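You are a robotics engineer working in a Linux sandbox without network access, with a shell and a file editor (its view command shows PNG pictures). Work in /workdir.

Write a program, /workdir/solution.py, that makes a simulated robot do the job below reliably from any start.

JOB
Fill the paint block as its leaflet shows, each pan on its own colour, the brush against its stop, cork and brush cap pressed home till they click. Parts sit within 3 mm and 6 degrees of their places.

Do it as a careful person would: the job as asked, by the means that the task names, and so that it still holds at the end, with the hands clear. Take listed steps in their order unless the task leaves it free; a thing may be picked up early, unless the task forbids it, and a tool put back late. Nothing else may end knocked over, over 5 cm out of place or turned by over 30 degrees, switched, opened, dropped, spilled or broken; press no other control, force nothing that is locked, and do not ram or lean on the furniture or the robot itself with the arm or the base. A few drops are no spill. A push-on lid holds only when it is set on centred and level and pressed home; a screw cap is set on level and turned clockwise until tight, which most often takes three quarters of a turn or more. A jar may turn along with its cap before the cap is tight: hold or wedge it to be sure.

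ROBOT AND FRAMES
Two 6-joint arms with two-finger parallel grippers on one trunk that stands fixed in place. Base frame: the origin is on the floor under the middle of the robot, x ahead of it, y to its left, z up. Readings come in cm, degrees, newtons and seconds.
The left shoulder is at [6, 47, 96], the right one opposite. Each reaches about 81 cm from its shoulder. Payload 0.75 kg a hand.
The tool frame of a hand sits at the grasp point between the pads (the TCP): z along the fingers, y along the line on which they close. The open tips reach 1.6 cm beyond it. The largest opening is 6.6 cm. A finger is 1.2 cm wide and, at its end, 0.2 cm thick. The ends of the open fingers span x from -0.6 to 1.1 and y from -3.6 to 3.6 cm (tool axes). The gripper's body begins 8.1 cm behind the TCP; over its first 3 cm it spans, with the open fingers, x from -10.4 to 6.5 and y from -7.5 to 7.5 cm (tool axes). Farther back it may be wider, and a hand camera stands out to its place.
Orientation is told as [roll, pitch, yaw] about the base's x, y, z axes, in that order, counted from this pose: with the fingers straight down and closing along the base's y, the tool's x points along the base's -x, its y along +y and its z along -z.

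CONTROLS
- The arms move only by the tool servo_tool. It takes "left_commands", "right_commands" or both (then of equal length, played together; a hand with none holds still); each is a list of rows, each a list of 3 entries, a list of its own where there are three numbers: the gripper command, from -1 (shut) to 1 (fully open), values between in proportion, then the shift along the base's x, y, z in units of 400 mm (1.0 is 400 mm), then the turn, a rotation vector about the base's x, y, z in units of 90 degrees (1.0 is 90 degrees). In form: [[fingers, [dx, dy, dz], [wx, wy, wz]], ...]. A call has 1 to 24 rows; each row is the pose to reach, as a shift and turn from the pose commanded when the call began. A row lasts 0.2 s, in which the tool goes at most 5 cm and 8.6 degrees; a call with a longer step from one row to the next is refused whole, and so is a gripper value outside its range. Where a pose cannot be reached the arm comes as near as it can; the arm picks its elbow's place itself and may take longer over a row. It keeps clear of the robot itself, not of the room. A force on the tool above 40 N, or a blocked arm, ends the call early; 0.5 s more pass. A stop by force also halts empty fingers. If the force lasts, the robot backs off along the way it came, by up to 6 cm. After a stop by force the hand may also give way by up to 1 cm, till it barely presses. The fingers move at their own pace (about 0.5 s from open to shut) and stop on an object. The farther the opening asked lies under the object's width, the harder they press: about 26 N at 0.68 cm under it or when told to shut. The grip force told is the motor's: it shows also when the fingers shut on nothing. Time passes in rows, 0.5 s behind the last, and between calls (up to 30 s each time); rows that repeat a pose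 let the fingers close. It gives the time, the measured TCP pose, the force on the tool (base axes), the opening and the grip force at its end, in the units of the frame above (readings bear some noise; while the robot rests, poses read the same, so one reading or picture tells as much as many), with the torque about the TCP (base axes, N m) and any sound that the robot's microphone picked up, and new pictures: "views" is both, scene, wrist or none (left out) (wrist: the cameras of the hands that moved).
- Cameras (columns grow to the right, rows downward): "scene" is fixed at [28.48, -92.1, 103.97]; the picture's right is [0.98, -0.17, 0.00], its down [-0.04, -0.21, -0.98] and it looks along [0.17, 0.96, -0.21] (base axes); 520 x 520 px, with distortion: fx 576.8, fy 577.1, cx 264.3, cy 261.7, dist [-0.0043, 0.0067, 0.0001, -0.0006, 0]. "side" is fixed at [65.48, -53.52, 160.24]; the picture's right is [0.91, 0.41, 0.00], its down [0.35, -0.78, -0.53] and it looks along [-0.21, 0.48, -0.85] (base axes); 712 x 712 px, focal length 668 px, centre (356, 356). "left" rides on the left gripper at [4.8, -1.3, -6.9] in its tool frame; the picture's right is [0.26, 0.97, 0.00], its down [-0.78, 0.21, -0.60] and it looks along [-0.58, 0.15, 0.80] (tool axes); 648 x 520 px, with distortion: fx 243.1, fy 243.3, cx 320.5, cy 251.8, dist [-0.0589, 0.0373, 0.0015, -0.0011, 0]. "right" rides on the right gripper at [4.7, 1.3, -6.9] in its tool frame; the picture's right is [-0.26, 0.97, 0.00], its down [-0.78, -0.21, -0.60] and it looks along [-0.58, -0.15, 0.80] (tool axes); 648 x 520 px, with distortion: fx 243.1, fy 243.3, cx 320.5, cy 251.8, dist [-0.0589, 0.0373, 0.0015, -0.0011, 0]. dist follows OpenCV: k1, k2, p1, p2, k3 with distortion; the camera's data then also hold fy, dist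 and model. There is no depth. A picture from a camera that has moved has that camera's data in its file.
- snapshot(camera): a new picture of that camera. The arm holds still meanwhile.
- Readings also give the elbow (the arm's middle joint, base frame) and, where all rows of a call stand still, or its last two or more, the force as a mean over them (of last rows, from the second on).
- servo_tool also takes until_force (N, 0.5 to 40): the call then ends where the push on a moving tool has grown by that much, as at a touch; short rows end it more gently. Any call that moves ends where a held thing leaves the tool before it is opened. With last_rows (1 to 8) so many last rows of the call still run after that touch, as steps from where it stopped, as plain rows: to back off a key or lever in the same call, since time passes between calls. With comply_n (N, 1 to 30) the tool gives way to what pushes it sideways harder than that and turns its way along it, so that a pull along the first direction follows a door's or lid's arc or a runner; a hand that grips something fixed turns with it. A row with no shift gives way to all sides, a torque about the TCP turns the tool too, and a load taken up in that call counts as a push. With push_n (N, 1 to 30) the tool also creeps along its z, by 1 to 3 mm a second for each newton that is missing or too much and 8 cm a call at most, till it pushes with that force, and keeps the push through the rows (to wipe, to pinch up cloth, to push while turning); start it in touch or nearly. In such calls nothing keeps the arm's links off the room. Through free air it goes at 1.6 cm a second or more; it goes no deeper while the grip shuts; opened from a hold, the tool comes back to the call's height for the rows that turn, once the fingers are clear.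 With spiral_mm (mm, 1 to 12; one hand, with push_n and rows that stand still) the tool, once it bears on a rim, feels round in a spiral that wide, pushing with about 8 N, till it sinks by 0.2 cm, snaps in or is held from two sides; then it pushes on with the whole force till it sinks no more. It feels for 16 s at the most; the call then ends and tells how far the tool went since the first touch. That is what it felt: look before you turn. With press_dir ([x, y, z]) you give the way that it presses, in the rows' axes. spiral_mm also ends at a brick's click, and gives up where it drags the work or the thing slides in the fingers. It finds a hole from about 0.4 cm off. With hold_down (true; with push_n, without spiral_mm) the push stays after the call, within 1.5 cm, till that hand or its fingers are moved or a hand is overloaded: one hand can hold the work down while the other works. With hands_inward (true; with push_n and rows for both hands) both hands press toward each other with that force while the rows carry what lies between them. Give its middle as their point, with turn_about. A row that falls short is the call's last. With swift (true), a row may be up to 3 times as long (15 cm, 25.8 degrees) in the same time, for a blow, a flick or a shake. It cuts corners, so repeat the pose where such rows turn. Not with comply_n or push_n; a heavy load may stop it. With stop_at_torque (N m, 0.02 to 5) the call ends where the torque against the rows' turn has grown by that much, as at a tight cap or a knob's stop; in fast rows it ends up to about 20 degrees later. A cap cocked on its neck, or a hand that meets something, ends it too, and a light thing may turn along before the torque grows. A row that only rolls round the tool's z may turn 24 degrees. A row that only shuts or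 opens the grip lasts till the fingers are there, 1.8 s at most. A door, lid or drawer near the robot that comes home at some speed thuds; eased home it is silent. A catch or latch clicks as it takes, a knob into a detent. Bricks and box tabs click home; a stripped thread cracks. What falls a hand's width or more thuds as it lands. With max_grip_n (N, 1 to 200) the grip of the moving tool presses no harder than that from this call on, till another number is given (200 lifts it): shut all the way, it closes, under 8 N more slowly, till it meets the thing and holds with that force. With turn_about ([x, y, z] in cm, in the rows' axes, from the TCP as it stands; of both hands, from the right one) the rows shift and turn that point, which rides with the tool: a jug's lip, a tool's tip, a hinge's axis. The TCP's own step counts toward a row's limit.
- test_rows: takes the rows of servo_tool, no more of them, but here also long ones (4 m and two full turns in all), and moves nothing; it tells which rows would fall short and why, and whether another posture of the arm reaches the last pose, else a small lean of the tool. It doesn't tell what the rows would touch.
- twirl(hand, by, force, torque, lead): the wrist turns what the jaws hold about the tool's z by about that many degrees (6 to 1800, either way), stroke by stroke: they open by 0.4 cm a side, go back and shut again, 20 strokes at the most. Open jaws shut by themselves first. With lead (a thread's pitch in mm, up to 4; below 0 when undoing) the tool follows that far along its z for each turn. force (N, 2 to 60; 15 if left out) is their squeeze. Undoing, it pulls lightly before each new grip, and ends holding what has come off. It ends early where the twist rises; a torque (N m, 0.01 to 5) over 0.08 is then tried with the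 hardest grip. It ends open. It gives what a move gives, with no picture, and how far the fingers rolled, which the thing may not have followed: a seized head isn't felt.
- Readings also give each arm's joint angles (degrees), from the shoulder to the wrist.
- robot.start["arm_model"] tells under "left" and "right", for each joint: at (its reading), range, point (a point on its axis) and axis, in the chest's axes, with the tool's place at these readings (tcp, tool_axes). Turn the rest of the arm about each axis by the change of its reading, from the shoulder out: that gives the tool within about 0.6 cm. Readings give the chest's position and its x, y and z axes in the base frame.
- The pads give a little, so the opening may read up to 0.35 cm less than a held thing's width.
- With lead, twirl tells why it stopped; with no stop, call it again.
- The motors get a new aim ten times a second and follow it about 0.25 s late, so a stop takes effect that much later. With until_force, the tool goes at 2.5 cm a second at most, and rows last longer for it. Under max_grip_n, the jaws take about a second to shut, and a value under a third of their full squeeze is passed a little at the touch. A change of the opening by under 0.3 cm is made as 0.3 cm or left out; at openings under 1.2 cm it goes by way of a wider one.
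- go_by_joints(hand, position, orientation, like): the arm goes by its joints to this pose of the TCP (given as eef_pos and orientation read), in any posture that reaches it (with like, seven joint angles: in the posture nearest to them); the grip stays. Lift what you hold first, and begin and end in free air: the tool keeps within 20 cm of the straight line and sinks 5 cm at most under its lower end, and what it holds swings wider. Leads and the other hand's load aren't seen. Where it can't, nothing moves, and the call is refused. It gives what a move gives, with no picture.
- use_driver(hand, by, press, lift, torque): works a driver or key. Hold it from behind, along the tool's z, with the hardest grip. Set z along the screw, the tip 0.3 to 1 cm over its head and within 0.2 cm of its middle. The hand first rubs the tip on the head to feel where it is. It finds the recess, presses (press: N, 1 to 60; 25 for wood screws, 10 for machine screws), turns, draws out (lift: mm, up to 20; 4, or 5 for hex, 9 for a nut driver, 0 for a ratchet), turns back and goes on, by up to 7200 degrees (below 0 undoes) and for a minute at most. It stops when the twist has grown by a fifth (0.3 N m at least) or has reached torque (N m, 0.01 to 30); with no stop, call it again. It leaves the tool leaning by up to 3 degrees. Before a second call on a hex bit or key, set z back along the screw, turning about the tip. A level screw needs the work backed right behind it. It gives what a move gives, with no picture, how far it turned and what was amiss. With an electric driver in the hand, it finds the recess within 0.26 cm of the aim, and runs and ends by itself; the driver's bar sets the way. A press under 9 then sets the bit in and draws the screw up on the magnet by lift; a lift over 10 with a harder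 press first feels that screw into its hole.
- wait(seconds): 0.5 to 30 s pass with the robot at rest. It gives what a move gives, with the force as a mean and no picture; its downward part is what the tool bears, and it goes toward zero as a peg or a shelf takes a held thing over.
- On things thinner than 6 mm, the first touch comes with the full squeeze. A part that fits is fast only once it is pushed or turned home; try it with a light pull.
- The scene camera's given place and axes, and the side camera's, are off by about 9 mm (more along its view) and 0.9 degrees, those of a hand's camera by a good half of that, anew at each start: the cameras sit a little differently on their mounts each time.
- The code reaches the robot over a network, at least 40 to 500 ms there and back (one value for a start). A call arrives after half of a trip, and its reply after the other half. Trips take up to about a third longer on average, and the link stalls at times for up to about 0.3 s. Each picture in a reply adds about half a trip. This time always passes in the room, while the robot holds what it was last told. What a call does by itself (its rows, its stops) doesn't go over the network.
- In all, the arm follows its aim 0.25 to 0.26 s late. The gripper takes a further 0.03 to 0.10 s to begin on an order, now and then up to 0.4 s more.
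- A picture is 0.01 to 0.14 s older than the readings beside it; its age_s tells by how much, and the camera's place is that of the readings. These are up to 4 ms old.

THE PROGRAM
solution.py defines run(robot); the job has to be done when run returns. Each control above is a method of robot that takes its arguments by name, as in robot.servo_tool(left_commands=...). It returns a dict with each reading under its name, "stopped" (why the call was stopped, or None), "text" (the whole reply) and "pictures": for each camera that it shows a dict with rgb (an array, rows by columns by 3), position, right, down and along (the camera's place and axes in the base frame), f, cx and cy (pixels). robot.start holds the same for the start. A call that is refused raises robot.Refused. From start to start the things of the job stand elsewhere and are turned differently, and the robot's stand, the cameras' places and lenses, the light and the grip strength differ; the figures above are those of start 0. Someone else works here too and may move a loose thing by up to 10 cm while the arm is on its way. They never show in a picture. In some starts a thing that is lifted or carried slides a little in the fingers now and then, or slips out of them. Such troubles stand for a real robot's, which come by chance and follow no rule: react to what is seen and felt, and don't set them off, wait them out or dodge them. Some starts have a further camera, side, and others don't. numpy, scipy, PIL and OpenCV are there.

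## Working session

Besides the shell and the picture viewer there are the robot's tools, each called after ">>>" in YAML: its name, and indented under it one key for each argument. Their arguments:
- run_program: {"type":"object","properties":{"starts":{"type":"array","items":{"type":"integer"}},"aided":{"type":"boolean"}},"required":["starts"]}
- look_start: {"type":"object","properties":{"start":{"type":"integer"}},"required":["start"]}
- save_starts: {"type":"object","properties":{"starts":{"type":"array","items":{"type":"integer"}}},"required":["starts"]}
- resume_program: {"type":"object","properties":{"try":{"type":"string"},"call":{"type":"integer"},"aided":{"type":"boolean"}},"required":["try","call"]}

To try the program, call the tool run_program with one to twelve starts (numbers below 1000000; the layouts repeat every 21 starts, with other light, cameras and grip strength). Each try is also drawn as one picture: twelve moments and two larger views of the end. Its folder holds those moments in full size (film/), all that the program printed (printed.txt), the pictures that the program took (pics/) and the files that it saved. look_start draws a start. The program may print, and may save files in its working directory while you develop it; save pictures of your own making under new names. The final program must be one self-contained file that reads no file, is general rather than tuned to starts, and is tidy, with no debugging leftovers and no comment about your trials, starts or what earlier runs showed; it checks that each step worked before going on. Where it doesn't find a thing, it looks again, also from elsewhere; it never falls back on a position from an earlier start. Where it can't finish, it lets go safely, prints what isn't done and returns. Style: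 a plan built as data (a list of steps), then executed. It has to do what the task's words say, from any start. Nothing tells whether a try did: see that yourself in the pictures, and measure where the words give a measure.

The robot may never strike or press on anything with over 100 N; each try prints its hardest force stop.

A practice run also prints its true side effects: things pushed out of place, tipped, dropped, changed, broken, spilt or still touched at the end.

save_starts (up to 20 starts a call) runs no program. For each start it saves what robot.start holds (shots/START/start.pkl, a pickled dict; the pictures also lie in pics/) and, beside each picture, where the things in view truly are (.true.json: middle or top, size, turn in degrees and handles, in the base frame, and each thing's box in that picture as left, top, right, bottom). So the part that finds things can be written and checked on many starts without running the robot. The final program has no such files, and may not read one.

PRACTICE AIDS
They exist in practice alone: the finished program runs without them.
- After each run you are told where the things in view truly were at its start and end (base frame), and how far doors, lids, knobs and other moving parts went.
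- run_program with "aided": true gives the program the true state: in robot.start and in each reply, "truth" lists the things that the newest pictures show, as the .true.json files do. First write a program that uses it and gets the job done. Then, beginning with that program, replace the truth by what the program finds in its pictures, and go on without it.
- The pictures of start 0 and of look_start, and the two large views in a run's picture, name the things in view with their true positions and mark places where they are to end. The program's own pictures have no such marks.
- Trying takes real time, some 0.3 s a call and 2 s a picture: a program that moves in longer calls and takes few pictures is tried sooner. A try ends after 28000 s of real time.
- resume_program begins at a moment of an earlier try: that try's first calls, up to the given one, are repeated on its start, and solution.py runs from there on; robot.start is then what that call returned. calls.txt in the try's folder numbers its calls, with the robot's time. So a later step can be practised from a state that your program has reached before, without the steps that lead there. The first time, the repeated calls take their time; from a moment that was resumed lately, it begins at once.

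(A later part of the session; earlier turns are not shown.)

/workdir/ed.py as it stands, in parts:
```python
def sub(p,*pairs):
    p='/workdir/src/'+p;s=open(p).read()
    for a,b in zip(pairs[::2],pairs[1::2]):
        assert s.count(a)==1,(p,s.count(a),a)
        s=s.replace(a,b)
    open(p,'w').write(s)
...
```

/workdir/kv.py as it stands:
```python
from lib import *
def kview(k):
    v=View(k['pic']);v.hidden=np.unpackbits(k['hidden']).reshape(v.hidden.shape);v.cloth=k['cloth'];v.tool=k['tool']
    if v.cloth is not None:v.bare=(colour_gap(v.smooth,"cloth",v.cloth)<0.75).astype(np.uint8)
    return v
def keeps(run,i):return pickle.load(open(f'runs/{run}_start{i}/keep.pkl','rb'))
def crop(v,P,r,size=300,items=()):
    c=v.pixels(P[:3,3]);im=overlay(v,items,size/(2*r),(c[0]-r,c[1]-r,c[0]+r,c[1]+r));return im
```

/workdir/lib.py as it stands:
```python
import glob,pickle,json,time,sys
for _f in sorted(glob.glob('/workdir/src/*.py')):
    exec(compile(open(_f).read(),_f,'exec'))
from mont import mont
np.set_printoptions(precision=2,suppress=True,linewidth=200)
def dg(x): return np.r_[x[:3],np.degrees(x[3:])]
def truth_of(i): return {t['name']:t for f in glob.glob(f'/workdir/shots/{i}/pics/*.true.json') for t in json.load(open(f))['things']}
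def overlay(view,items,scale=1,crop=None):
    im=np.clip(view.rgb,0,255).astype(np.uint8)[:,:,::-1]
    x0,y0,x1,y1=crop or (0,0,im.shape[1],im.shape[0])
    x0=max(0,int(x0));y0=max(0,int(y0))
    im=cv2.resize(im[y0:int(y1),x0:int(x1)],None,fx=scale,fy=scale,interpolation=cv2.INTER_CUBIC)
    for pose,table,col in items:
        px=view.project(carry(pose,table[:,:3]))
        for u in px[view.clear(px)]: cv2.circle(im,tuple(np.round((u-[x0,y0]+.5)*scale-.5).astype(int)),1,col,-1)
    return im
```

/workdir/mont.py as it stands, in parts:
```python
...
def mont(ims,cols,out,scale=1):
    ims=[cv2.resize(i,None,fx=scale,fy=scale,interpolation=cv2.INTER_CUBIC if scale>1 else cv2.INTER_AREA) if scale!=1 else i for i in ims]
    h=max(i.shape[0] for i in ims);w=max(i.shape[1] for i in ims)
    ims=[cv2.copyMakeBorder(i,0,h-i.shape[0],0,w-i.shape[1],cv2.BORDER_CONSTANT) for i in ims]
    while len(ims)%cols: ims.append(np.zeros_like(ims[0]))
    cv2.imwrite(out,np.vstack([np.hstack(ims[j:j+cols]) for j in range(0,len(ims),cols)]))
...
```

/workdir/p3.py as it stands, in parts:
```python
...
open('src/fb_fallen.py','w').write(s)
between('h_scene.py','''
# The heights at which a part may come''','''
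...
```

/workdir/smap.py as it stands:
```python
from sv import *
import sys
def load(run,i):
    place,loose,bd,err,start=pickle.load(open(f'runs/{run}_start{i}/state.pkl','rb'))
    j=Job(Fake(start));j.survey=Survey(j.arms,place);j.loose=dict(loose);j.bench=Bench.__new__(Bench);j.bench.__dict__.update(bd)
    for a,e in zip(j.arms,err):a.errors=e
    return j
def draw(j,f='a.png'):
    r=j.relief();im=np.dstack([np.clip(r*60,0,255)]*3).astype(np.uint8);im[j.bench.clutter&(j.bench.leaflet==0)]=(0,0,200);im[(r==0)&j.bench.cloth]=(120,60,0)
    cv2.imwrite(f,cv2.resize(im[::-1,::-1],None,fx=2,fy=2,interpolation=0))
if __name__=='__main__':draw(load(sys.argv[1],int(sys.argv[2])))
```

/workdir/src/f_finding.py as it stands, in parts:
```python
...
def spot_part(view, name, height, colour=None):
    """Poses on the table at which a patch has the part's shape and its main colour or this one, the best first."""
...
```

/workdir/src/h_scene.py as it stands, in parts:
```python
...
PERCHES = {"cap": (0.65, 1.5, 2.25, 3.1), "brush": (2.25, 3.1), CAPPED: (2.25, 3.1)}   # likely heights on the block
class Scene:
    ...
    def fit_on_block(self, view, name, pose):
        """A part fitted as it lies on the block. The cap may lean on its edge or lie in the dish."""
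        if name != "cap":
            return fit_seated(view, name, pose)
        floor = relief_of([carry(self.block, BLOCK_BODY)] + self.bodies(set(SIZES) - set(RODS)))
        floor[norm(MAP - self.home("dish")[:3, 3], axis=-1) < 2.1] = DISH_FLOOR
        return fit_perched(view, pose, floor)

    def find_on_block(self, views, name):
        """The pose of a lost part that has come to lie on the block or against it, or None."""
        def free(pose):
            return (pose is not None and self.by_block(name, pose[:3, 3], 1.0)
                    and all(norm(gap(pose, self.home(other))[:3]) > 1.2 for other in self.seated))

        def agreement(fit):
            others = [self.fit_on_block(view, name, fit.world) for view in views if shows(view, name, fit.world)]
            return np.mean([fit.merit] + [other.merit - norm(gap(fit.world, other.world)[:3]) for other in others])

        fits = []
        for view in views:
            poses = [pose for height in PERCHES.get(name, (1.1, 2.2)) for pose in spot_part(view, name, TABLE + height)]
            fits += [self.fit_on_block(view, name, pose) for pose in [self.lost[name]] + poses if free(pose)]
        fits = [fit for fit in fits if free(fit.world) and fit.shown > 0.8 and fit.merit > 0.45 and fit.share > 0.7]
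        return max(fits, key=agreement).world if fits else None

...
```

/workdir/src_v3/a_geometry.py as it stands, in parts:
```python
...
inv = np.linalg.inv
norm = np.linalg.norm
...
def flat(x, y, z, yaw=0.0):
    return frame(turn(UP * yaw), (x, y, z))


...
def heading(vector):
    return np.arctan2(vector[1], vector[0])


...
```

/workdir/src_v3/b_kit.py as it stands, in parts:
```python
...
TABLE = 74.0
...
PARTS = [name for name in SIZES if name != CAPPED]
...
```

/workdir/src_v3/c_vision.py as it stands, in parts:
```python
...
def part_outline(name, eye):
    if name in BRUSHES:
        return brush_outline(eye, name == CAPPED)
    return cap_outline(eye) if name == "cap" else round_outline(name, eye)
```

```bash
cd /workdir && cat > u5.py <<'EOF'
from smap import *
from kv import kview,keeps,crop
K=keeps('031',50);j=load('031',50);j.loose={};j.seated=set(PARTS)-{'cap'};ims=[]
for n in(272,275):
  for v in [kview(k) for k in K if k['n']==n and k['tag']=='search']:
    it=[]
    for h in PERCHES['cap']:
        for p in spot_part(v,'cap',TABLE+h):
            f=j.fit_on_block(v,'cap',p)
            if norm(p[:2,3]-(42.6,-9.2))<3:
                print(n,h,p[:3,3],round(np.degrees(heading(p[:3,0]))),'->',f.world[:3,3],round(np.degrees(heading(f.world[:3,0]))),round(np.degrees(np.arcsin(f.world[2,0]))),round(f.share,2),round(f.merit,2),round(f.shown,2))
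                Q=inv(v.pose)@f.world;it.append((Q,part_outline('cap',inv(Q)[:3,3]),(0,0,255) if h<1 else (0,255,0)))
    ims.append(crop(v,flat(42.6,-9.2,74.65),45,400,it))
mont(ims,4,'a.png')
EOF
python u5.py
```

```text
272 0.65 [42.75 -9.27 74.65] 140 -> [42.58 -9.28 74.73] 141 2 0.65 0.61 1.0
272 1.5 [42.25 -9.27 75.5 ] 140 -> [42.59 -9.28 74.72] 141 2 0.65 0.62 1.0
272 2.25 [42.   -9.52 76.25] 140 -> [42.59 -9.27 74.72] 142 2 0.65 0.62 1.0
272 3.1 [41.75 -9.77 77.1 ] 140 -> [42.6  -9.25 74.75] 143 2 0.69 0.64 1.0
272 0.65 [42.5  -9.11 74.65] 140 -> [42.57 -9.25 74.7 ] 140 -1 0.59 0.54 1.0
272 1.5 [42.25 -9.11 75.5 ] 140 -> [42.58 -9.26 74.7 ] 140 -1 0.6 0.55 1.0
272 2.25 [42.   -9.36 76.25] 140 -> [42.57 -9.25 74.7 ] 140 -1 0.6 0.55 1.0
272 3.1 [42.   -9.61 77.1 ] 140 -> [42.58 -9.26 74.7 ] 140 -1 0.57 0.53 1.0
275 0.65 [42.5  -9.08 74.65] 140 -> [42.52 -9.25 74.74] 140 -2 0.68 0.63 1.0
275 1.5 [42.25 -9.58 75.5 ] 140 -> [42.52 -9.25 74.74] 142 2 0.71 0.66 1.0
275 2.25 [42.   -9.83 76.25] 140 -> [42.53 -9.24 74.76] 143 2 0.78 0.73 1.0
275 3.1 [ 41.5  -10.08  77.1 ] 140 -> [42.06 -9.83 74.63] 144 0 0.31 0.07 1.0
275 0.65 [42.75 -9.19 74.65] 140 -> [42.54 -9.18 74.75] 140 -1 0.76 0.72 1.0
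275 1.5 [42.25 -9.44 75.5 ] 140 -> [42.54 -9.17 74.74] 140 -1 0.69 0.65 1.0
275 2.25 [42.   -9.44 76.25] 140 -> [42.55 -9.18 74.75] 140 -1 0.75 0.7 1.0
275 3.1 [41.75 -9.69 77.1 ] 140 -> [42.55 -9.18 74.75] 140 -1 0.84 0.79 1.0
```

View /workdir/a.png

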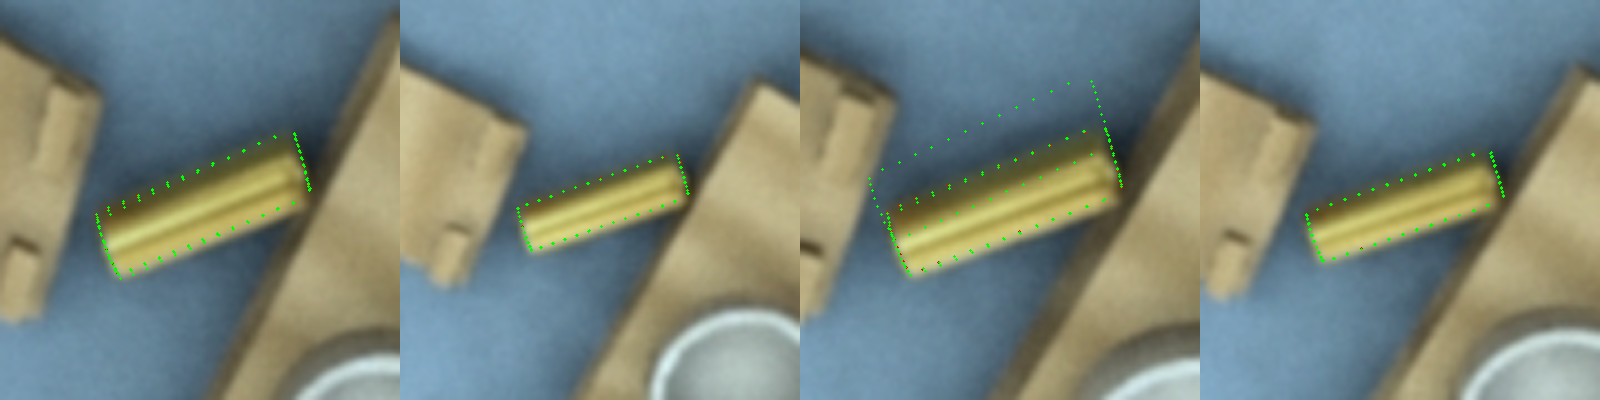

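```bash
cd /workdir && cat > p4.py <<'EOF'
from ed import *
sub('h_scene.py','''        fits = [fit for fit in fits if free(fit.world) and fit.shown > 0.8 and fit.merit > 0.45 and fit.share > 0.7]
''','''        fits = [fit for fit in fits if free(fit.world) and min(fit.shown, fit.loose_share) > 0.8 and fit.merit > 0.45]
''')
EOF
python p4.py; python u3.py | head -5; python build.py dev_log.py x_capdrop.py
```

```text
[63.21 -0.66 74.01]
pick right pink 48.0
50 272 (array([42.59, -9.28, 74.72]), np.float64(141.24331813796317), np.float64(2.297900026110375)) 2.8948187828063965
50 275 (array([42.55, -9.18, 74.75]), np.float64(140.15011985190253), np.float64(-1.0354599740296937)) 2.6354916095733643
pick right cap [-0.5   0.   -0.35] 1.3 1.0355632145298397 (1.0,)
```

>>> run_program:
  starts: [0,1,2,3,4,5,6,7,8,9]
  aided: true

```text
start 0: the program ran to its end; ended at 1523 s after 541 calls; force stops 0; side effects: brush cap on the floor; picture: runs/032_start0/film.png
truly, at the start (base frame, cm): paint block middle [55.0, -7.1, 75.3], turned -98.0 degrees; yellow paint pan middle [53.0, 24.3, 74.8], turned 145.0 degrees; orange paint pan middle [52.5, 17.6, 74.8], turned -84.0 degrees; red paint pan middle [39.5, -6.5, 74.8], turned 55.0 degrees; pink paint pan middle [62.1, 12.1, 74.8], turned -113.0 degrees; purple paint pan middle [40.6, 25.5, 74.8], turned -78.0 degrees; blue paint pan middle [60.5, 17.3, 74.8], turned 82.0 degrees; green paint pan middle [55.3, 8.4, 74.8], turned -90.0 degrees; brown paint pan middle [40.7, 12.9, 74.8], turned -21.0 degrees; black paint pan middle [42.4, 19.0, 74.8], turned -140.0 degrees; teal water pot middle [50.3, -43.4, 76.1], turned 66.0 degrees; white mixing dish middle [58.3, -32.1, 74.9], turned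 167.0 degrees; pocket brush middle [40.9, -18.4, 75.2], turned -4.0 degrees; cork stopper middle [39.7, -30.3, 75.1], turned -80.0 degrees; brass brush cap middle [52.0, -22.1, 74.6], turned -27.0 degrees; brush rest middle [41.1, -16.9, 74.6], turned -94.0 degrees
truly, at the end (base frame, cm): paint block middle [45.9, 2.0, 75.3], turned -100.0 degrees; yellow paint pan middle [53.0, 24.3, 74.8], turned 145.0 degrees; orange paint pan middle [52.5, 17.6, 74.8], turned -84.0 degrees; red paint pan middle [45.9, -23.2, 74.8], turned 56.0 degrees; pink paint pan middle [62.1, 12.1, 74.8], turned -113.0 degrees; purple paint pan middle [40.6, 25.5, 74.8], turned -78.0 degrees; blue paint pan middle [46.8, 0.3, 75.7], turned 60.0 degrees; green paint pan middle [58.5, 24.2, 74.8], turned -76.0 degrees; brown paint pan middle [43.2, 5.4, 75.7], turned -25.0 degrees; black paint pan middle [42.5, 1.1, 75.7], turned -154.0 degrees; teal water pot middle [50.3, -43.4, 76.1], turned 66.0 degrees; white mixing dish middle [43.2, -4.2, 75.8], turned -150.0 degrees; pocket brush middle [37.2, 21.1, 74.6], turned -129.0 degrees; cork stopper middle [39.7, -30.3, 75.1], turned -80.0 degrees; brass brush cap middle [81.7, -51.3, 0.7], turned -126.0 degrees; iris leaf quill middle [28.2, 44.3, 75.2], turned 0.0 degrees
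draw the block near: the block has moved
drop 0
drop 0: let go
drop 1
drop 1: let go
drop 2
drop 2: let go
drop 3: the cap can't be taken in a way that serves
drop 3: the cap can't be taken in a way that serves
drop 3: the cap can't be taken in a way that serves
drop 3: not in sight: cap
drop 3: not in sight: cap
drop 3: not in sight: cap
not done: drop 3; not in place: red, orange, yellow, purple, pink, green, pot, cork, cap

start 1: the program ran to its end; ended at 304 s after 94 calls; force stops 0; side effects: none; picture: runs/032_start1/film.png
truly, at the start (base frame, cm): paint block middle [56.9, 0.5, 75.3], turned -91.0 degrees; yellow paint pan middle [55.4, 24.9, 74.8], turned 116.0 degrees; orange paint pan middle [58.1, 34.0, 74.8], turned -97.0 degrees; red paint pan middle [49.5, 24.0, 74.8], turned 52.0 degrees; pink paint pan middle [60.8, 17.5, 74.8], turned -88.0 degrees; purple paint pan middle [41.8, 34.5, 74.8], turned 74.0 degrees; blue paint pan middle [67.2, 28.4, 74.8], turned -102.0 degrees; green paint pan middle [39.3, 9.0, 74.8], turned -91.0 degrees; brown paint pan middle [43.4, 15.4, 74.8], turned 12.0 degrees; black paint pan middle [46.9, 32.5, 74.8], turned -91.0 degrees; teal water pot middle [63.7, -16.7, 76.1], turned 148.0 degrees; white mixing dish middle [68.2, -27.0, 74.9], turned -29.0 degrees; pocket brush middle [42.3, -16.7, 75.2], turned -14.0 degrees; cork stopper middle [43.3, -28.5, 75.1], turned 99.0 degrees; brass brush cap middle [51.5, -15.0, 74.6], turned 65.0 degrees; brush rest middle [42.7, -15.2, 74.6], turned -104.0 degrees
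truly, at the end (base frame, cm): paint block middle [45.5, 2.7, 75.3], turned -91.0 degrees; yellow paint pan middle [55.4, 24.9, 74.8], turned 116.0 degrees; orange paint pan middle [58.1, 34.0, 74.8], turned -97.0 degrees; red paint pan middle [49.5, 24.0, 74.8], turned 52.0 degrees; pink paint pan middle [60.8, 17.5, 74.8], turned -88.0 degrees; purple paint pan middle [41.8, 34.5, 74.8], turned 74.0 degrees; blue paint pan middle [46.6, 1.1, 75.7], turned -134.0 degrees; green paint pan middle [40.0, 19.5, 74.8], turned -81.0 degrees; brown paint pan middle [42.3, 5.5, 75.7], turned 47.0 degrees; black paint pan middle [42.2, 1.2, 75.7], turned -119.0 degrees; teal water pot middle [63.7, -16.7, 76.1], turned 148.0 degrees; white mixing dish middle [76.6, -22.8, 74.9], turned -32.0 degrees; pocket brush middle [42.3, -16.7, 75.2], turned -14.0 degrees; cork stopper middle [43.3, -28.5, 75.1], turned 99.0 degrees; brass brush cap middle [51.5, -15.0, 74.6], turned 65.0 degrees; iris leaf quill middle [28.2, 54.4, 75.2], turned 0.0 degrees
seat the dish: the dish is out of reach
seat the dish: the dish is out of reach
seat the dish: the dish is out of reach
seat the dish: the dish is out of reach
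seat the dish: the dish is out of reach
seat the dish: the dish is out of reach
not done: seat the dish; not in place: red, orange, yellow, purple, pink, green, dish, pot, cork, brush, cap

start 2: the program ran to its end; ended at 874 s after 315 calls; force stops 0; side effects: none; picture: runs/032_start2/film.png
truly, at the start (base frame, cm): paint block middle [54.9, 2.8, 75.3], turned -97.0 degrees; yellow paint pan middle [64.8, 24.2, 74.8], turned -123.0 degrees; orange paint pan middle [58.7, 31.1, 74.8], turned -81.0 degrees; red paint pan middle [59.4, 16.9, 74.8], turned -11.0 degrees; pink paint pan middle [64.6, 17.5, 74.8], turned -90.0 degrees; purple paint pan middle [40.1, 30.2, 74.8], turned -93.0 degrees; blue paint pan middle [53.2, 27.2, 74.8], turned -100.0 degrees; green paint pan middle [52.2, 17.9, 74.8], turned -171.0 degrees; brown paint pan middle [39.8, 14.4, 74.8], turned -54.0 degrees; black paint pan middle [40.6, 21.2, 74.8], turned 78.0 degrees; teal water pot middle [41.2, 4.5, 76.1], turned -1.0 degrees; white mixing dish middle [54.1, -17.2, 74.9], turned -109.0 degrees; pocket brush middle [45.2, -17.3, 75.2], turned 28.0 degrees; cork stopper middle [60.9, -28.6, 75.1], turned 19.0 degrees; brass brush cap middle [43.7, -28.1, 74.6], turned -133.0 degrees; brush rest middle [44.6, -16.0, 74.6], turned -62.0 degrees
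truly, at the end (base frame, cm): paint block middle [46.0, 1.4, 75.3], turned -99.0 degrees; yellow paint pan middle [64.8, 24.2, 74.8], turned -123.0 degrees; orange paint pan middle [58.7, 31.1, 74.8], turned -81.0 degrees; red paint pan middle [59.4, 16.9, 74.8], turned -11.0 degrees; pink paint pan middle [64.6, 17.5, 74.8], turned -90.0 degrees; purple paint pan middle [40.1, 30.2, 74.8], turned -93.0 degrees; blue paint pan middle [46.9, -0.3, 75.7], turned -128.0 degrees; green paint pan middle [52.2, 17.9, 74.8], turned -171.0 degrees; brown paint pan middle [43.2, 4.7, 75.7], turned -50.0 degrees; black paint pan middle [42.6, 0.4, 75.7], turned 62.0 degrees; teal water pot middle [40.4, -23.0, 76.1], turned -21.0 degrees; white mixing dish middle [43.4, -4.9, 75.8], turned -94.0 degrees; pocket brush middle [39.4, 2.8, 76.2], turned -9.0 degrees; cork stopper middle [60.9, -28.6, 75.1], turned 19.0 degrees; brass brush cap middle [38.6, -2.0, 76.2], turned 171.0 degrees; pine needle quill middle [35.8, 54.3, 75.2], turned 0.0 degrees
drop 0
drop 0: let go
drop 1
drop 1: let go
drop 2
drop 2: let go
drop 3: something lies where the cap was to be put down
drop 3
drop 3: let go
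drop 4
drop 4: let go
lead the cap over the bristles: the cap doesn't come in front of the bristles
lay the brush against its stop: the brush is not in its place
the paint block is filled

start 3: the program ran to its end; ended at 482 s after 172 calls; force stops 0; side effects: none; picture: runs/032_start3/film.png
truly, at the start (base frame, cm): paint block middle [58.6, 0.7, 75.3], turned -89.0 degrees; yellow paint pan middle [59.8, 15.7, 74.8], turned -81.0 degrees; orange paint pan middle [70.7, 32.8, 74.8], turned 2.0 degrees; red paint pan middle [46.3, 17.6, 74.8], turned -179.0 degrees; pink paint pan middle [64.5, 24.1, 74.8], turned -60.0 degrees; purple paint pan middle [51.2, 26.4, 74.8], turned -25.0 degrees; blue paint pan middle [45.9, 27.1, 74.8], turned -108.0 degrees; green paint pan middle [44.8, 11.4, 74.8], turned -71.0 degrees; brown paint pan middle [41.1, 22.3, 74.8], turned 85.0 degrees; black paint pan middle [51.2, 35.9, 74.8], turned 8.0 degrees; teal water pot middle [43.3, 4.9, 76.1], turned 142.0 degrees; white mixing dish middle [47.4, -30.8, 74.9], turned 108.0 degrees; pocket brush middle [42.0, -18.1, 75.2], turned 12.0 degrees; cork stopper middle [61.5, -31.4, 75.1], turned 61.0 degrees; brass brush cap middle [57.1, -16.9, 74.6], turned -35.0 degrees; brush rest middle [41.7, -16.6, 74.6], turned -78.0 degrees
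truly, at the end (base frame, cm): paint block middle [46.2, 3.6, 75.3], turned -91.0 degrees; yellow paint pan middle [59.8, 15.7, 74.8], turned -81.0 degrees; orange paint pan middle [70.7, 32.8, 74.8], turned 2.0 degrees; red paint pan middle [46.3, 17.6, 74.8], turned -179.0 degrees; pink paint pan middle [64.5, 24.1, 74.8], turned -60.0 degrees; purple paint pan middle [51.2, 26.4, 74.8], turned -25.0 degrees; blue paint pan middle [47.4, 2.0, 75.7], turned -129.0 degrees; green paint pan middle [51.6, 18.7, 74.8], turned -60.0 degrees; brown paint pan middle [43.0, 6.5, 75.7], turned 72.0 degrees; black paint pan middle [43.0, 2.1, 75.7], turned 30.0 degrees; teal water pot middle [48.0, -14.3, 76.1], turned 120.0 degrees; white mixing dish middle [44.6, -3.0, 75.8], turned 141.0 degrees; pocket brush middle [39.5, 4.0, 76.2], turned 0.0 degrees; cork stopper middle [61.5, -31.4, 75.1], turned 61.0 degrees; brass brush cap middle [41.3, 0.4, 76.2], turned 15.0 degrees; flax quill middle [32.2, 54.4, 75.2], turned 180.0 degrees
drop 0
drop 0: let go
drop 1: the right arm can't reach there
drop 1
drop 1: let go
drop 2: the fingers can't get at the cap
drop 2: the fingers can't get at the cap
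drop 2: the fingers can't get at the cap
drop 2: the fingers can't get at the cap
drop 2: the fingers can't get at the cap
drop 2: the fingers can't get at the cap
not done: drop 2; not in place: red, orange, yellow, purple, pink, green, pot, cork, cap

start 4: the program ran to its end; ended at 539 s after 187 calls; force stops 0; side effects: none; picture: runs/032_start4/film.png
truly, at the start (base frame, cm): paint block middle [58.5, 3.7, 75.3], turned -87.0 degrees; yellow paint pan middle [63.5, 23.6, 74.8], turned 157.0 degrees; orange paint pan middle [62.1, 31.2, 74.8], turned -144.0 degrees; red paint pan middle [43.9, 15.6, 74.8], turned -120.0 degrees; pink paint pan middle [63.4, 18.0, 74.8], turned -171.0 degrees; purple paint pan middle [46.9, 21.5, 74.8], turned -95.0 degrees; blue paint pan middle [57.8, 24.5, 74.8], turned -110.0 degrees; green paint pan middle [52.1, 20.0, 74.8], turned -77.0 degrees; brown paint pan middle [44.7, 34.6, 74.8], turned -112.0 degrees; black paint pan middle [44.9, 26.9, 74.8], turned -88.0 degrees; teal water pot middle [59.5, -13.2, 76.1], turned -162.0 degrees; white mixing dish middle [43.0, 0.8, 74.9], turned 124.0 degrees; pocket brush middle [49.3, -14.7, 75.2], turned 25.0 degrees; cork stopper middle [63.8, -23.6, 75.1], turned -171.0 degrees; brass brush cap middle [40.6, -27.3, 74.6], turned 156.0 degrees; brush rest middle [48.7, -13.3, 74.6], turned -65.0 degrees
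truly, at the end (base frame, cm): paint block middle [45.6, 4.8, 75.3], turned -87.0 degrees; yellow paint pan middle [63.5, 23.6, 74.8], turned 157.0 degrees; orange paint pan middle [62.1, 31.2, 74.8], turned -144.0 degrees; red paint pan middle [42.3, 18.7, 74.8], turned -118.0 degrees; pink paint pan middle [63.4, 18.0, 74.8], turned -171.0 degrees; purple paint pan middle [46.9, 21.5, 74.8], turned -95.0 degrees; blue paint pan middle [46.9, 3.3, 75.7], turned -134.0 degrees; green paint pan middle [52.1, 20.0, 74.8], turned -77.0 degrees; brown paint pan middle [42.3, 7.5, 75.7], turned -142.0 degrees; black paint pan middle [42.5, 3.1, 75.7], turned -112.0 degrees; teal water pot middle [59.5, -13.2, 76.1], turned -162.0 degrees; white mixing dish middle [44.4, -1.9, 75.8], turned 141.0 degrees; pocket brush middle [39.0, 4.8, 76.3], turned 3.0 degrees; cork stopper middle [63.8, -23.6, 75.1], turned -171.0 degrees; brass brush cap middle [41.5, -0.9, 76.3], turned -25.0 degrees; iris leaf quill middle [28.2, 54.3, 75.2], turned 0.0 degrees
drop 0
drop 0: let go
drop 1
drop 1: let go
drop 2
drop 2: let go
drop 3: the fingers can't get at the cap
drop 3: the fingers can't get at the cap
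drop 3: the fingers can't get at the cap
drop 3: the fingers can't get at the cap
drop 3: the fingers can't get at the cap
drop 3: the fingers can't get at the cap
not done: drop 3; not in place: red, orange, yellow, purple, pink, green, pot, cork, cap

start 5: the program ran to its end; ended at 765 s after 280 calls; force stops 0; side effects: none; picture: runs/032_start5/film.png
truly, at the start (base frame, cm): paint block middle [59.5, -2.5, 75.3], turned -89.0 degrees; yellow paint pan middle [59.3, 22.0, 74.8], turned -91.0 degrees; orange paint pan middle [72.4, 27.2, 74.8], turned -58.0 degrees; red paint pan middle [41.8, -1.6, 74.8], turned -8.0 degrees; pink paint pan middle [61.0, 13.3, 74.8], turned -91.0 degrees; purple paint pan middle [40.5, 23.2, 74.8], turned 104.0 degrees; blue paint pan middle [53.2, 19.7, 74.8], turned -150.0 degrees; green paint pan middle [53.6, 11.5, 74.8], turned -94.0 degrees; brown paint pan middle [43.1, 8.4, 74.8], turned -127.0 degrees; black paint pan middle [49.1, 29.0, 74.8], turned 35.0 degrees; teal water pot middle [41.5, -9.5, 76.1], turned -144.0 degrees; white mixing dish middle [54.6, -39.8, 74.9], turned -52.0 degrees; pocket brush middle [56.4, -27.8, 75.2], turned -2.0 degrees; cork stopper middle [71.5, -29.3, 75.1], turned -162.0 degrees; brass brush cap middle [44.5, -32.2, 74.6], turned -47.0 degrees; brush rest middle [56.6, -26.4, 74.6], turned -92.0 degrees
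truly, at the end (base frame, cm): paint block middle [46.1, -0.8, 75.3], turned -90.0 degrees; yellow paint pan middle [59.3, 22.0, 74.8], turned -91.0 degrees; orange paint pan middle [72.4, 27.2, 74.8], turned -58.0 degrees; red paint pan middle [47.6, -17.1, 74.8], turned -24.0 degrees; pink paint pan middle [61.0, 13.3, 74.8], turned -91.0 degrees; purple paint pan middle [40.5, 23.2, 74.8], turned 104.0 degrees; blue paint pan middle [47.3, -2.4, 75.7], turned -171.0 degrees; green paint pan middle [53.6, 11.5, 74.8], turned -94.0 degrees; brown paint pan middle [42.9, 2.0, 75.7], turned -132.0 degrees; black paint pan middle [43.0, -2.4, 75.7], turned 4.0 degrees; teal water pot middle [41.5, -17.2, 76.1], turned -151.0 degrees; white mixing dish middle [44.5, -7.5, 75.8], turned -5.0 degrees; pocket brush middle [39.4, -0.6, 76.2], turned 0.0 degrees; cork stopper middle [71.5, -29.3, 75.1], turned -162.0 degrees; brass brush cap middle [39.4, -5.4, 76.2], turned 0.0 degrees; iris leaf quill middle [28.2, 49.3, 75.2], turned 0.0 degrees
drop 0: the right arm stopped: stopped in row 5 (right hand): the held thing left the tool; the commanded pose is now the measured one
drop 0
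drop 0: let go
drop 1
drop 1: let go
drop 2
drop 2: let go
drop 3
drop 3: let go
drop 4
drop 4: let go
the paint block is filled

start 6: the program ran to its end; ended at 1100 s after 357 calls; force stops 0; side effects: brush cap is still touched; picture: runs/032_start6/film.png
truly, at the start (base frame, cm): paint block middle [57.5, -6.6, 75.3], turned -92.0 degrees; yellow paint pan middle [50.8, 16.2, 74.8], turned -64.0 degrees; orange paint pan middle [58.6, 23.5, 74.8], turned -120.0 degrees; red paint pan middle [45.3, 15.8, 74.8], turned -175.0 degrees; pink paint pan middle [60.4, 7.5, 74.8], turned -96.0 degrees; purple paint pan middle [45.6, 25.5, 74.8], turned -51.0 degrees; blue paint pan middle [63.7, 17.2, 74.8], turned -69.0 degrees; green paint pan middle [42.7, 5.9, 74.8], turned -99.0 degrees; brown paint pan middle [37.7, 16.5, 74.8], turned -75.0 degrees; black paint pan middle [53.0, 24.6, 74.8], turned -21.0 degrees; teal water pot middle [66.2, -36.6, 76.1], turned -1.0 degrees; white mixing dish middle [40.7, -10.6, 74.9], turned 5.0 degrees; pocket brush middle [41.1, -23.1, 75.2], turned 9.0 degrees; cork stopper middle [53.8, -24.4, 75.1], turned 29.0 degrees; brass brush cap middle [46.1, -33.2, 74.6], turned -140.0 degrees; brush rest middle [40.9, -21.7, 74.6], turned -81.0 degrees
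truly, at the end (base frame, cm): paint block middle [45.9, 1.4, 75.3], turned -93.0 degrees; yellow paint pan middle [50.8, 16.2, 74.8], turned -64.0 degrees; orange paint pan middle [58.6, 23.5, 74.8], turned -120.0 degrees; red paint pan middle [45.3, 15.8, 74.8], turned -175.0 degrees; pink paint pan middle [60.4, 7.5, 74.8], turned -96.0 degrees; purple paint pan middle [45.6, 25.5, 74.8], turned -51.0 degrees; blue paint pan middle [47.0, -0.3, 75.7], turned -90.0 degrees; green paint pan middle [41.7, 20.2, 74.8], turned -87.0 degrees; brown paint pan middle [42.8, 4.3, 75.7], turned -79.0 degrees; black paint pan middle [42.6, -0.1, 75.7], turned -47.0 degrees; teal water pot middle [66.2, -36.6, 76.1], turned -1.0 degrees; white mixing dish middle [44.0, -5.2, 75.8], turned 16.0 degrees; pocket brush middle [36.0, 16.2, 74.6], turned -87.0 degrees; cork stopper middle [53.8, -24.4, 75.1], turned 29.0 degrees; brass brush cap middle [43.0, 4.7, 90.5], turned 126.0 degrees; brush rest middle [40.7, -21.7, 74.6], turned -81.0 degrees
drop 0
drop 0: let go
drop 1: there is no room to put the cap down
drop 1
drop 1: let go
drop 2
drop 2: let go
drop 3
drop 3: let go
drop 4: the fingers can't get at the cap
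drop 4: not in sight: cap
drop 4: not in sight: cap
drop 4: there is no room to put the cap down
drop 4: there is no room to put the cap down
make safe: something lies where the cap was to be put down
drop 4: a hand is not free
make safe: there is no room to put the cap down
withdraw: there is no room to put the cap down
not done: drop 4; not in place: red, orange, yellow, purple, pink, green, pot, cork, cap

start 7: the program ran to its end; ended at 778 s after 288 calls; force stops 0; side effects: none; picture: runs/032_start7/film.png
truly, at the start (base frame, cm): paint block middle [58.7, -8.3, 75.3], turned -88.0 degrees; yellow paint pan middle [54.1, 14.6, 74.8], turned 52.0 degrees; orange paint pan middle [64.6, 18.4, 74.8], turned -153.0 degrees; red paint pan middle [38.7, 7.5, 74.8], turned -99.0 degrees; pink paint pan middle [58.3, 7.7, 74.8], turned -97.0 degrees; purple paint pan middle [42.4, 25.3, 74.8], turned -36.0 degrees; blue paint pan middle [65.3, 12.3, 74.8], turned -145.0 degrees; green paint pan middle [49.3, 5.8, 74.8], turned 170.0 degrees; brown paint pan middle [41.3, 15.2, 74.8], turned 133.0 degrees; black paint pan middle [46.7, 17.2, 74.8], turned -108.0 degrees; teal water pot middle [45.3, -16.0, 76.1], turned -71.0 degrees; white mixing dish middle [42.2, -4.2, 74.9], turned 63.0 degrees; pocket brush middle [41.1, -26.3, 75.2], turned 16.0 degrees; cork stopper middle [53.8, -42.1, 75.1], turned 69.0 degrees; brass brush cap middle [52.4, -29.2, 74.6], turned -10.0 degrees; brush rest middle [40.7, -24.9, 74.6], turned -74.0 degrees
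truly, at the end (base frame, cm): paint block middle [46.0, 1.7, 75.3], turned -90.0 degrees; yellow paint pan middle [54.1, 14.6, 74.8], turned 52.0 degrees; orange paint pan middle [64.6, 18.4, 74.8], turned -153.0 degrees; red paint pan middle [39.9, 20.3, 74.8], turned -86.0 degrees; pink paint pan middle [57.8, 18.9, 74.8], turned -90.0 degrees; purple paint pan middle [42.4, 25.3, 74.8], turned -36.0 degrees; blue paint pan middle [47.2, 0.0, 75.7], turned -165.0 degrees; green paint pan middle [51.8, 19.8, 74.8], turned -177.0 degrees; brown paint pan middle [42.8, 4.4, 75.7], turned 124.0 degrees; black paint pan middle [42.8, 0.1, 75.7], turned -115.0 degrees; teal water pot middle [45.3, -16.0, 76.1], turned -71.0 degrees; white mixing dish middle [44.3, -4.9, 75.8], turned 79.0 degrees; pocket brush middle [39.3, 1.9, 76.2], turned -1.0 degrees; cork stopper middle [53.8, -42.1, 75.1], turned 69.0 degrees; brass brush cap middle [39.3, -2.9, 76.2], turned 180.0 degrees; iris leaf quill middle [28.2, 44.3, 75.2], turned 0.0 degrees
drop 0
drop 0: let go
drop 1
drop 1: let go
drop 2
drop 2: let go
drop 3
drop 3: let go
drop 4
drop 4: let go
the paint block is filled

start 8: the program ran to its end; ended at 500 s after 176 calls; force stops 0; side effects: none; picture: runs/032_start8/film.png
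truly, at the start (base frame, cm): paint block middle [58.5, -10.2, 75.3], turned -84.0 degrees; yellow paint pan middle [48.1, 16.0, 74.8], turned -96.0 degrees; orange paint pan middle [65.9, 22.9, 74.8], turned 114.0 degrees; red paint pan middle [41.2, 6.1, 74.8], turned -13.0 degrees; pink paint pan middle [64.6, 5.5, 74.8], turned -111.0 degrees; purple paint pan middle [42.5, 24.6, 74.8], turned -145.0 degrees; blue paint pan middle [62.7, 16.0, 74.8], turned -95.0 degrees; green paint pan middle [54.9, 7.1, 74.8], turned 83.0 degrees; brown paint pan middle [40.6, 16.4, 74.8], turned -75.0 degrees; black paint pan middle [57.6, 22.4, 74.8], turned -109.0 degrees; teal water pot middle [57.6, -32.7, 76.1], turned -96.0 degrees; white mixing dish middle [41.5, -1.3, 74.9], turned 10.0 degrees; pocket brush middle [45.1, -16.2, 75.2], turned 6.0 degrees; cork stopper middle [64.8, -39.9, 75.1], turned -114.0 degrees; brass brush cap middle [44.5, -30.6, 74.6], turned 0.0 degrees; brush rest middle [45.0, -14.7, 74.6], turned -84.0 degrees
truly, at the end (base frame, cm): paint block middle [45.7, 2.8, 75.3], turned -85.0 degrees; yellow paint pan middle [48.1, 16.0, 74.8], turned -96.0 degrees; orange paint pan middle [65.9, 22.9, 74.8], turned 114.0 degrees; red paint pan middle [46.8, 21.1, 74.8], turned 3.0 degrees; pink paint pan middle [52.3, 22.5, 74.8], turned -94.0 degrees; purple paint pan middle [42.5, 24.6, 74.8], turned -145.0 degrees; blue paint pan middle [47.0, 1.3, 75.7], turned -112.0 degrees; green paint pan middle [54.8, 17.7, 74.8], turned 91.0 degrees; brown paint pan middle [42.2, 5.4, 75.7], turned -83.0 degrees; black paint pan middle [42.6, 1.0, 75.7], turned -135.0 degrees; teal water pot middle [57.6, -32.7, 76.1], turned -96.0 degrees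; white mixing dish middle [44.7, -3.9, 75.8], turned 6.0 degrees; pocket brush middle [39.1, 2.6, 76.2], turned 5.0 degrees; cork stopper middle [64.8, -39.9, 75.1], turned -114.0 degrees; brass brush cap middle [41.1, -1.7, 76.3], turned -168.0 degrees; iris leaf quill middle [28.2, 44.3, 75.2], turned 0.0 degrees
drop 0: the right arm stopped: stopped in row 6 (right hand): the held thing left the tool; the commanded pose is now the measured one
drop 0
drop 0: let go
drop 1: the fingers can't get at the cap
drop 1: the fingers can't get at the cap
drop 1: the fingers can't get at the cap
drop 1: the fingers can't get at the cap
drop 1: the fingers can't get at the cap
drop 1: the fingers can't get at the cap
not done: drop 1; not in place: red, orange, yellow, purple, pink, green, pot, cork, cap

start 9: the program ran to its end; ended at 750 s after 252 calls; force stops 0; side effects: none; picture: runs/032_start9/film.png
truly, at the start (base frame, cm): paint block middle [55.3, -6.7, 75.3], turned -84.0 degrees; yellow paint pan middle [45.7, 15.7, 74.8], turned -101.0 degrees; orange paint pan middle [63.1, 20.5, 74.8], turned -41.0 degrees; red paint pan middle [39.5, 7.5, 74.8], turned -23.0 degrees; pink paint pan middle [57.4, 9.5, 74.8], turned 32.0 degrees; purple paint pan middle [39.7, 24.7, 74.8], turned -23.0 degrees; blue paint pan middle [54.3, 17.2, 74.8], turned -139.0 degrees; green paint pan middle [51.4, 10.7, 74.8], turned -115.0 degrees; brown paint pan middle [44.8, 10.4, 74.8], turned 117.0 degrees; black paint pan middle [46.1, 25.8, 74.8], turned -114.0 degrees; teal water pot middle [46.3, -37.0, 76.1], turned 27.0 degrees; white mixing dish middle [40.9, -15.0, 74.9], turned -83.0 degrees; pocket brush middle [42.3, -25.2, 75.2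], turned -28.0 degrees; cork stopper middle [57.4, -27.6, 75.1], turned 106.0 degrees; brass brush cap middle [63.7, -25.9, 74.6], turned -136.0 degrees; brush rest middle [43.1, -24.0, 74.6], turned -118.0 degrees
truly, at the end (base frame, cm): paint block middle [45.7, -4.3, 75.3], turned -85.0 degrees; yellow paint pan middle [45.7, 15.7, 74.8], turned -101.0 degrees; orange paint pan middle [63.1, 20.5, 74.8], turned -41.0 degrees; red paint pan middle [39.4, 9.8, 74.8], turned -21.0 degrees; pink paint pan middle [57.4, 9.5, 74.8], turned 32.0 degrees; purple paint pan middle [39.7, 24.7, 74.8], turned -23.0 degrees; blue paint pan middle [47.1, -5.8, 75.7], turned -150.0 degrees; green paint pan middle [51.4, 10.7, 74.8], turned -115.0 degrees; brown paint pan middle [42.3, -1.8, 75.7], turned 105.0 degrees; black paint pan middle [42.8, -6.2, 75.7], turned -93.0 degrees; teal water pot middle [46.3, -37.0, 76.1], turned 27.0 degrees; white mixing dish middle [44.7, -11.0, 75.8], turned -93.0 degrees; pocket brush middle [39.0, -4.7, 76.2], turned 5.0 degrees; cork stopper middle [57.4, -27.6, 75.1], turned 106.0 degrees; brass brush cap middle [39.4, -9.5, 76.2], turned -175.0 degrees; iris leaf quill middle [28.2, 44.4, 75.2], turned 0.0 degrees
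drop 0
drop 0: let go
drop 1
drop 1: let go
drop 2
drop 2: let go
drop 3: the fingers can't get at the cap
drop 3
drop 3: let go
drop 4
drop 4: let go
the paint block is filled
```

```bash
cd /workdir && grep -v "==" runs/032_start1/dev.txt | sed -n '/inspect brown/,$p' | cut -c1-200 | head -30; for s in 3 4 8; do echo == $s; grep -E "DROPPED|CAP|tight|TROUBLE|picked" runs/032_start$s/dev.txt | sed -n '/DROPPED/,$p' | cut -c1-260 | sed "s/'name': 'brass brush cap', //" | tail -12; done
```

```text
[65]    inspect brown [-0.03 -0.03  0.   -0.36 -0.01  0.  ]
[65] pick dish right at [ 68.43 -27.07  73.93] lean 21 swerve 0
[67]    block right 0.00/0.00 0 [-0.99  1.01  0.   -0.   -0.   -0.  ]
[67]    LOST dish
[67]    recognise; still lost ['dish']
[67]    picked False 6.6 
[69]    resting recognise 2 dish 0.96 [ 77.25 -22.56  74.9 ] tilt 0 top 0
[69]    recognise; still lost []
[69] TROUBLE the dish is out of reach ['act', 'seat', 'insert', 'fetch', 'set_aside']
[71]    block right 0.95/0.99 398 [ 0.04 -0.01  0.03 -0.23  0.03 -0.03]
[71]    FOUND BLOCK [45.78  2.67 -1.58]
[71] block [ 45.78   2.67 -90.46] front 36.25 {'red': [49.8, 24.1], 'orange': [58.3, 34.1], 'yellow': [55.7, 24.9], 'purple': [42.0, 34.5], 'pink': [61.0, 17.5], 'pot': [64.2, -17.0], 'cork': [43.5, -
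[71] TROUBLE the dish is out of reach ['act', 'seat', 'insert', 'fetch', 'set_aside']
[73]    block right 0.94/0.99 395 [-0.01  0.01  0.01 -0.2   0.03 -0.04]
[73]    FOUND BLOCK [45.77  2.68 -1.58]
[73] block [ 45.77   2.68 -90.46] front 36.25 {'red': [49.8, 24.1], 'orange': [58.3, 34.1], 'yellow': [55.7, 24.9], 'purple': [42.0, 34.5], 'pink': [61.0, 17.5], 'pot': [64.2, -17.0], 'cork': [43.5, -
[73] TROUBLE the dish is out of reach ['act', 'seat', 'insert', 'fetch', 'set_aside']
[75]    block right 0.94/0.99 396 [-0.   -0.02  0.03 -0.16 -0.05 -0.02]
[75]    FOUND BLOCK [45.77  2.66 -1.58]
[85]    LOST red
[85]    LOST orange
[85]    LOST yellow
[85]    LOST purple
[85]    LOST pink
[85]    LOST pot
[85]    LOST cork
[85]    LOST brush
[85]    LOST cap
[85]    LOST green
[85]    LOST dish
== 3
[137]    CAP [ 55.02 -14.95  74.64] yaw 78 pitch 1 in block [18.42  9.25 -0.96] TRUE [{'centre': [55.1, -15.0, 74.6], 'size': [1.3, 1.3, 4.2], 'yaw': 168.0, 'tilt': 90, 'foot_top_z': [73.8, 75.5]}]
[140]    picked True 1.2 [-0.06  0.   -0.14 -0.08 -0.05  0.03]
[142] DROPPED cap 1 3.5 -4.9 -11
[144] TROUBLE let go ['act', '_drop']
[149]    CAP [41.13  0.39 76.3 ] yaw 104 pitch 0 in block [ 3.26 -4.86  0.7 ] TRUE [{'centre': [41.3, 0.4, 76.2], 'size': [1.3, 1.3, 4.2], 'yaw': 15.0, 'tilt': 90, 'foot_top_z': [75.5, 77.0]}]
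[149] TROUBLE the fingers can't get at the cap ['act', '_drop', 'fetch', 'g', 'free_rod']
[151] TROUBLE the fingers can't get at the cap ['act', '_drop', 'fetch', 'g', 'free_rod']
[153] TROUBLE the fingers can't get at the cap ['act', '_drop', 'fetch', 'g', 'free_rod']
[165]    CAP [41.13  0.39 76.3 ] yaw 104 pitch 0 in block [ 3.28 -4.86  0.7 ] TRUE [{'centre': [41.3, 0.4, 76.2], 'size': [1.3, 1.3, 4.2], 'yaw': 15.0, 'tilt': 90, 'foot_top_z': [75.5, 77.0]}]
[165] TROUBLE the fingers can't get at the cap ['act', '_drop', 'fetch', 'g', 'free_rod']
[167] TROUBLE the fingers can't get at the cap ['act', '_drop', 'fetch', 'g', 'free_rod']
[169] TROUBLE the fingers can't get at the cap ['act', '_drop', 'fetch', 'g', 'free_rod']
== 4
[153]    CAP [ 40.87 -13.35  74.64] yaw -91 pitch 1 in block [17.52 -5.88 -0.96] TRUE [{'centre': [40.6, -13.1, 74.6], 'size': [1.3, 1.3, 4.2], 'yaw': -1.0, 'tilt': 90, 'foot_top_z': [73.7, 75.6]}]
[156]    picked True 1.19 [ 0.09  0.    0.01 -0.18  0.13 -0.12]
[157] DROPPED cap 2 4.9 -5.7 -7
[159] TROUBLE let go ['act', '_drop']
[164]    CAP [41.77 -0.95 76.22] yaw 65 pitch 3 in block [ 5.37 -4.38  0.62] TRUE [{'centre': [41.5, -0.9, 76.3], 'size': [1.3, 1.3, 4.2], 'yaw': -25.0, 'tilt': 90, 'foot_top_z': [75.4, 77.2]}]
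[164] TROUBLE the fingers can't get at the cap ['act', '_drop', 'fetch', 'g', 'free_rod']
[166] TROUBLE the fingers can't get at the cap ['act', '_drop', 'fetch', 'g', 'free_rod']
[168] TROUBLE the fingers can't get at the cap ['act', '_drop', 'fetch', 'g', 'free_rod']
[180]    CAP [41.77 -0.95 76.22] yaw 65 pitch 3 in block [ 5.38 -4.38  0.62] TRUE [{'centre': [41.5, -0.9, 76.3], 'size': [1.3, 1.3, 4.2], 'yaw': -25.0, 'tilt': 90, 'foot_top_z': [75.4, 77.2]}]
[180] TROUBLE the fingers can't get at the cap ['act', '_drop', 'fetch', 'g', 'free_rod']
[182] TROUBLE the fingers can't get at the cap ['act', '_drop', 'fetch', 'g', 'free_rod']
[184] TROUBLE the fingers can't get at the cap ['act', '_drop', 'fetch', 'g', 'free_rod']
== 8
[146] DROPPED cap 0 4.7 -3.8 -13
[148] TROUBLE let go ['act', '_drop']
[153]    CAP [41.01 -1.86 76.27] yaw 103 pitch -1 in block [ 4.04 -4.95  0.67] TRUE [{'centre': [41.1, -1.7, 76.3], 'size': [1.3, 1.3, 4.2], 'yaw': -168.0, 'tilt': 90, 'foot_top_z': [75.5, 77.1]}]
[153] TROUBLE the fingers can't get at the cap ['act', '_drop', 'fetch', 'g', 'free_rod']
[155] TROUBLE the fingers can't get at the cap ['act', '_drop', 'fetch', 'g', 'free_rod']
[157] TROUBLE the fingers can't get at the cap ['act', '_drop', 'fetch', 'g', 'free_rod']
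[169]    CAP [41.01 -1.86 76.27] yaw 103 pitch -1 in block [ 4.05 -4.93  0.67] TRUE [{'centre': [41.1, -1.7, 76.3], 'size': [1.3, 1.3, 4.2], 'yaw': -168.0, 'tilt': 90, 'foot_top_z': [75.5, 77.1]}]
[169] TROUBLE the fingers can't get at the cap ['act', '_drop', 'fetch', 'g', 'free_rod']
[171] TROUBLE the fingers can't get at the cap ['act', '_drop', 'fetch', 'g', 'free_rod']
[173] TROUBLE the fingers can't get at the cap ['act', '_drop', 'fetch', 'g', 'free_rod']
```

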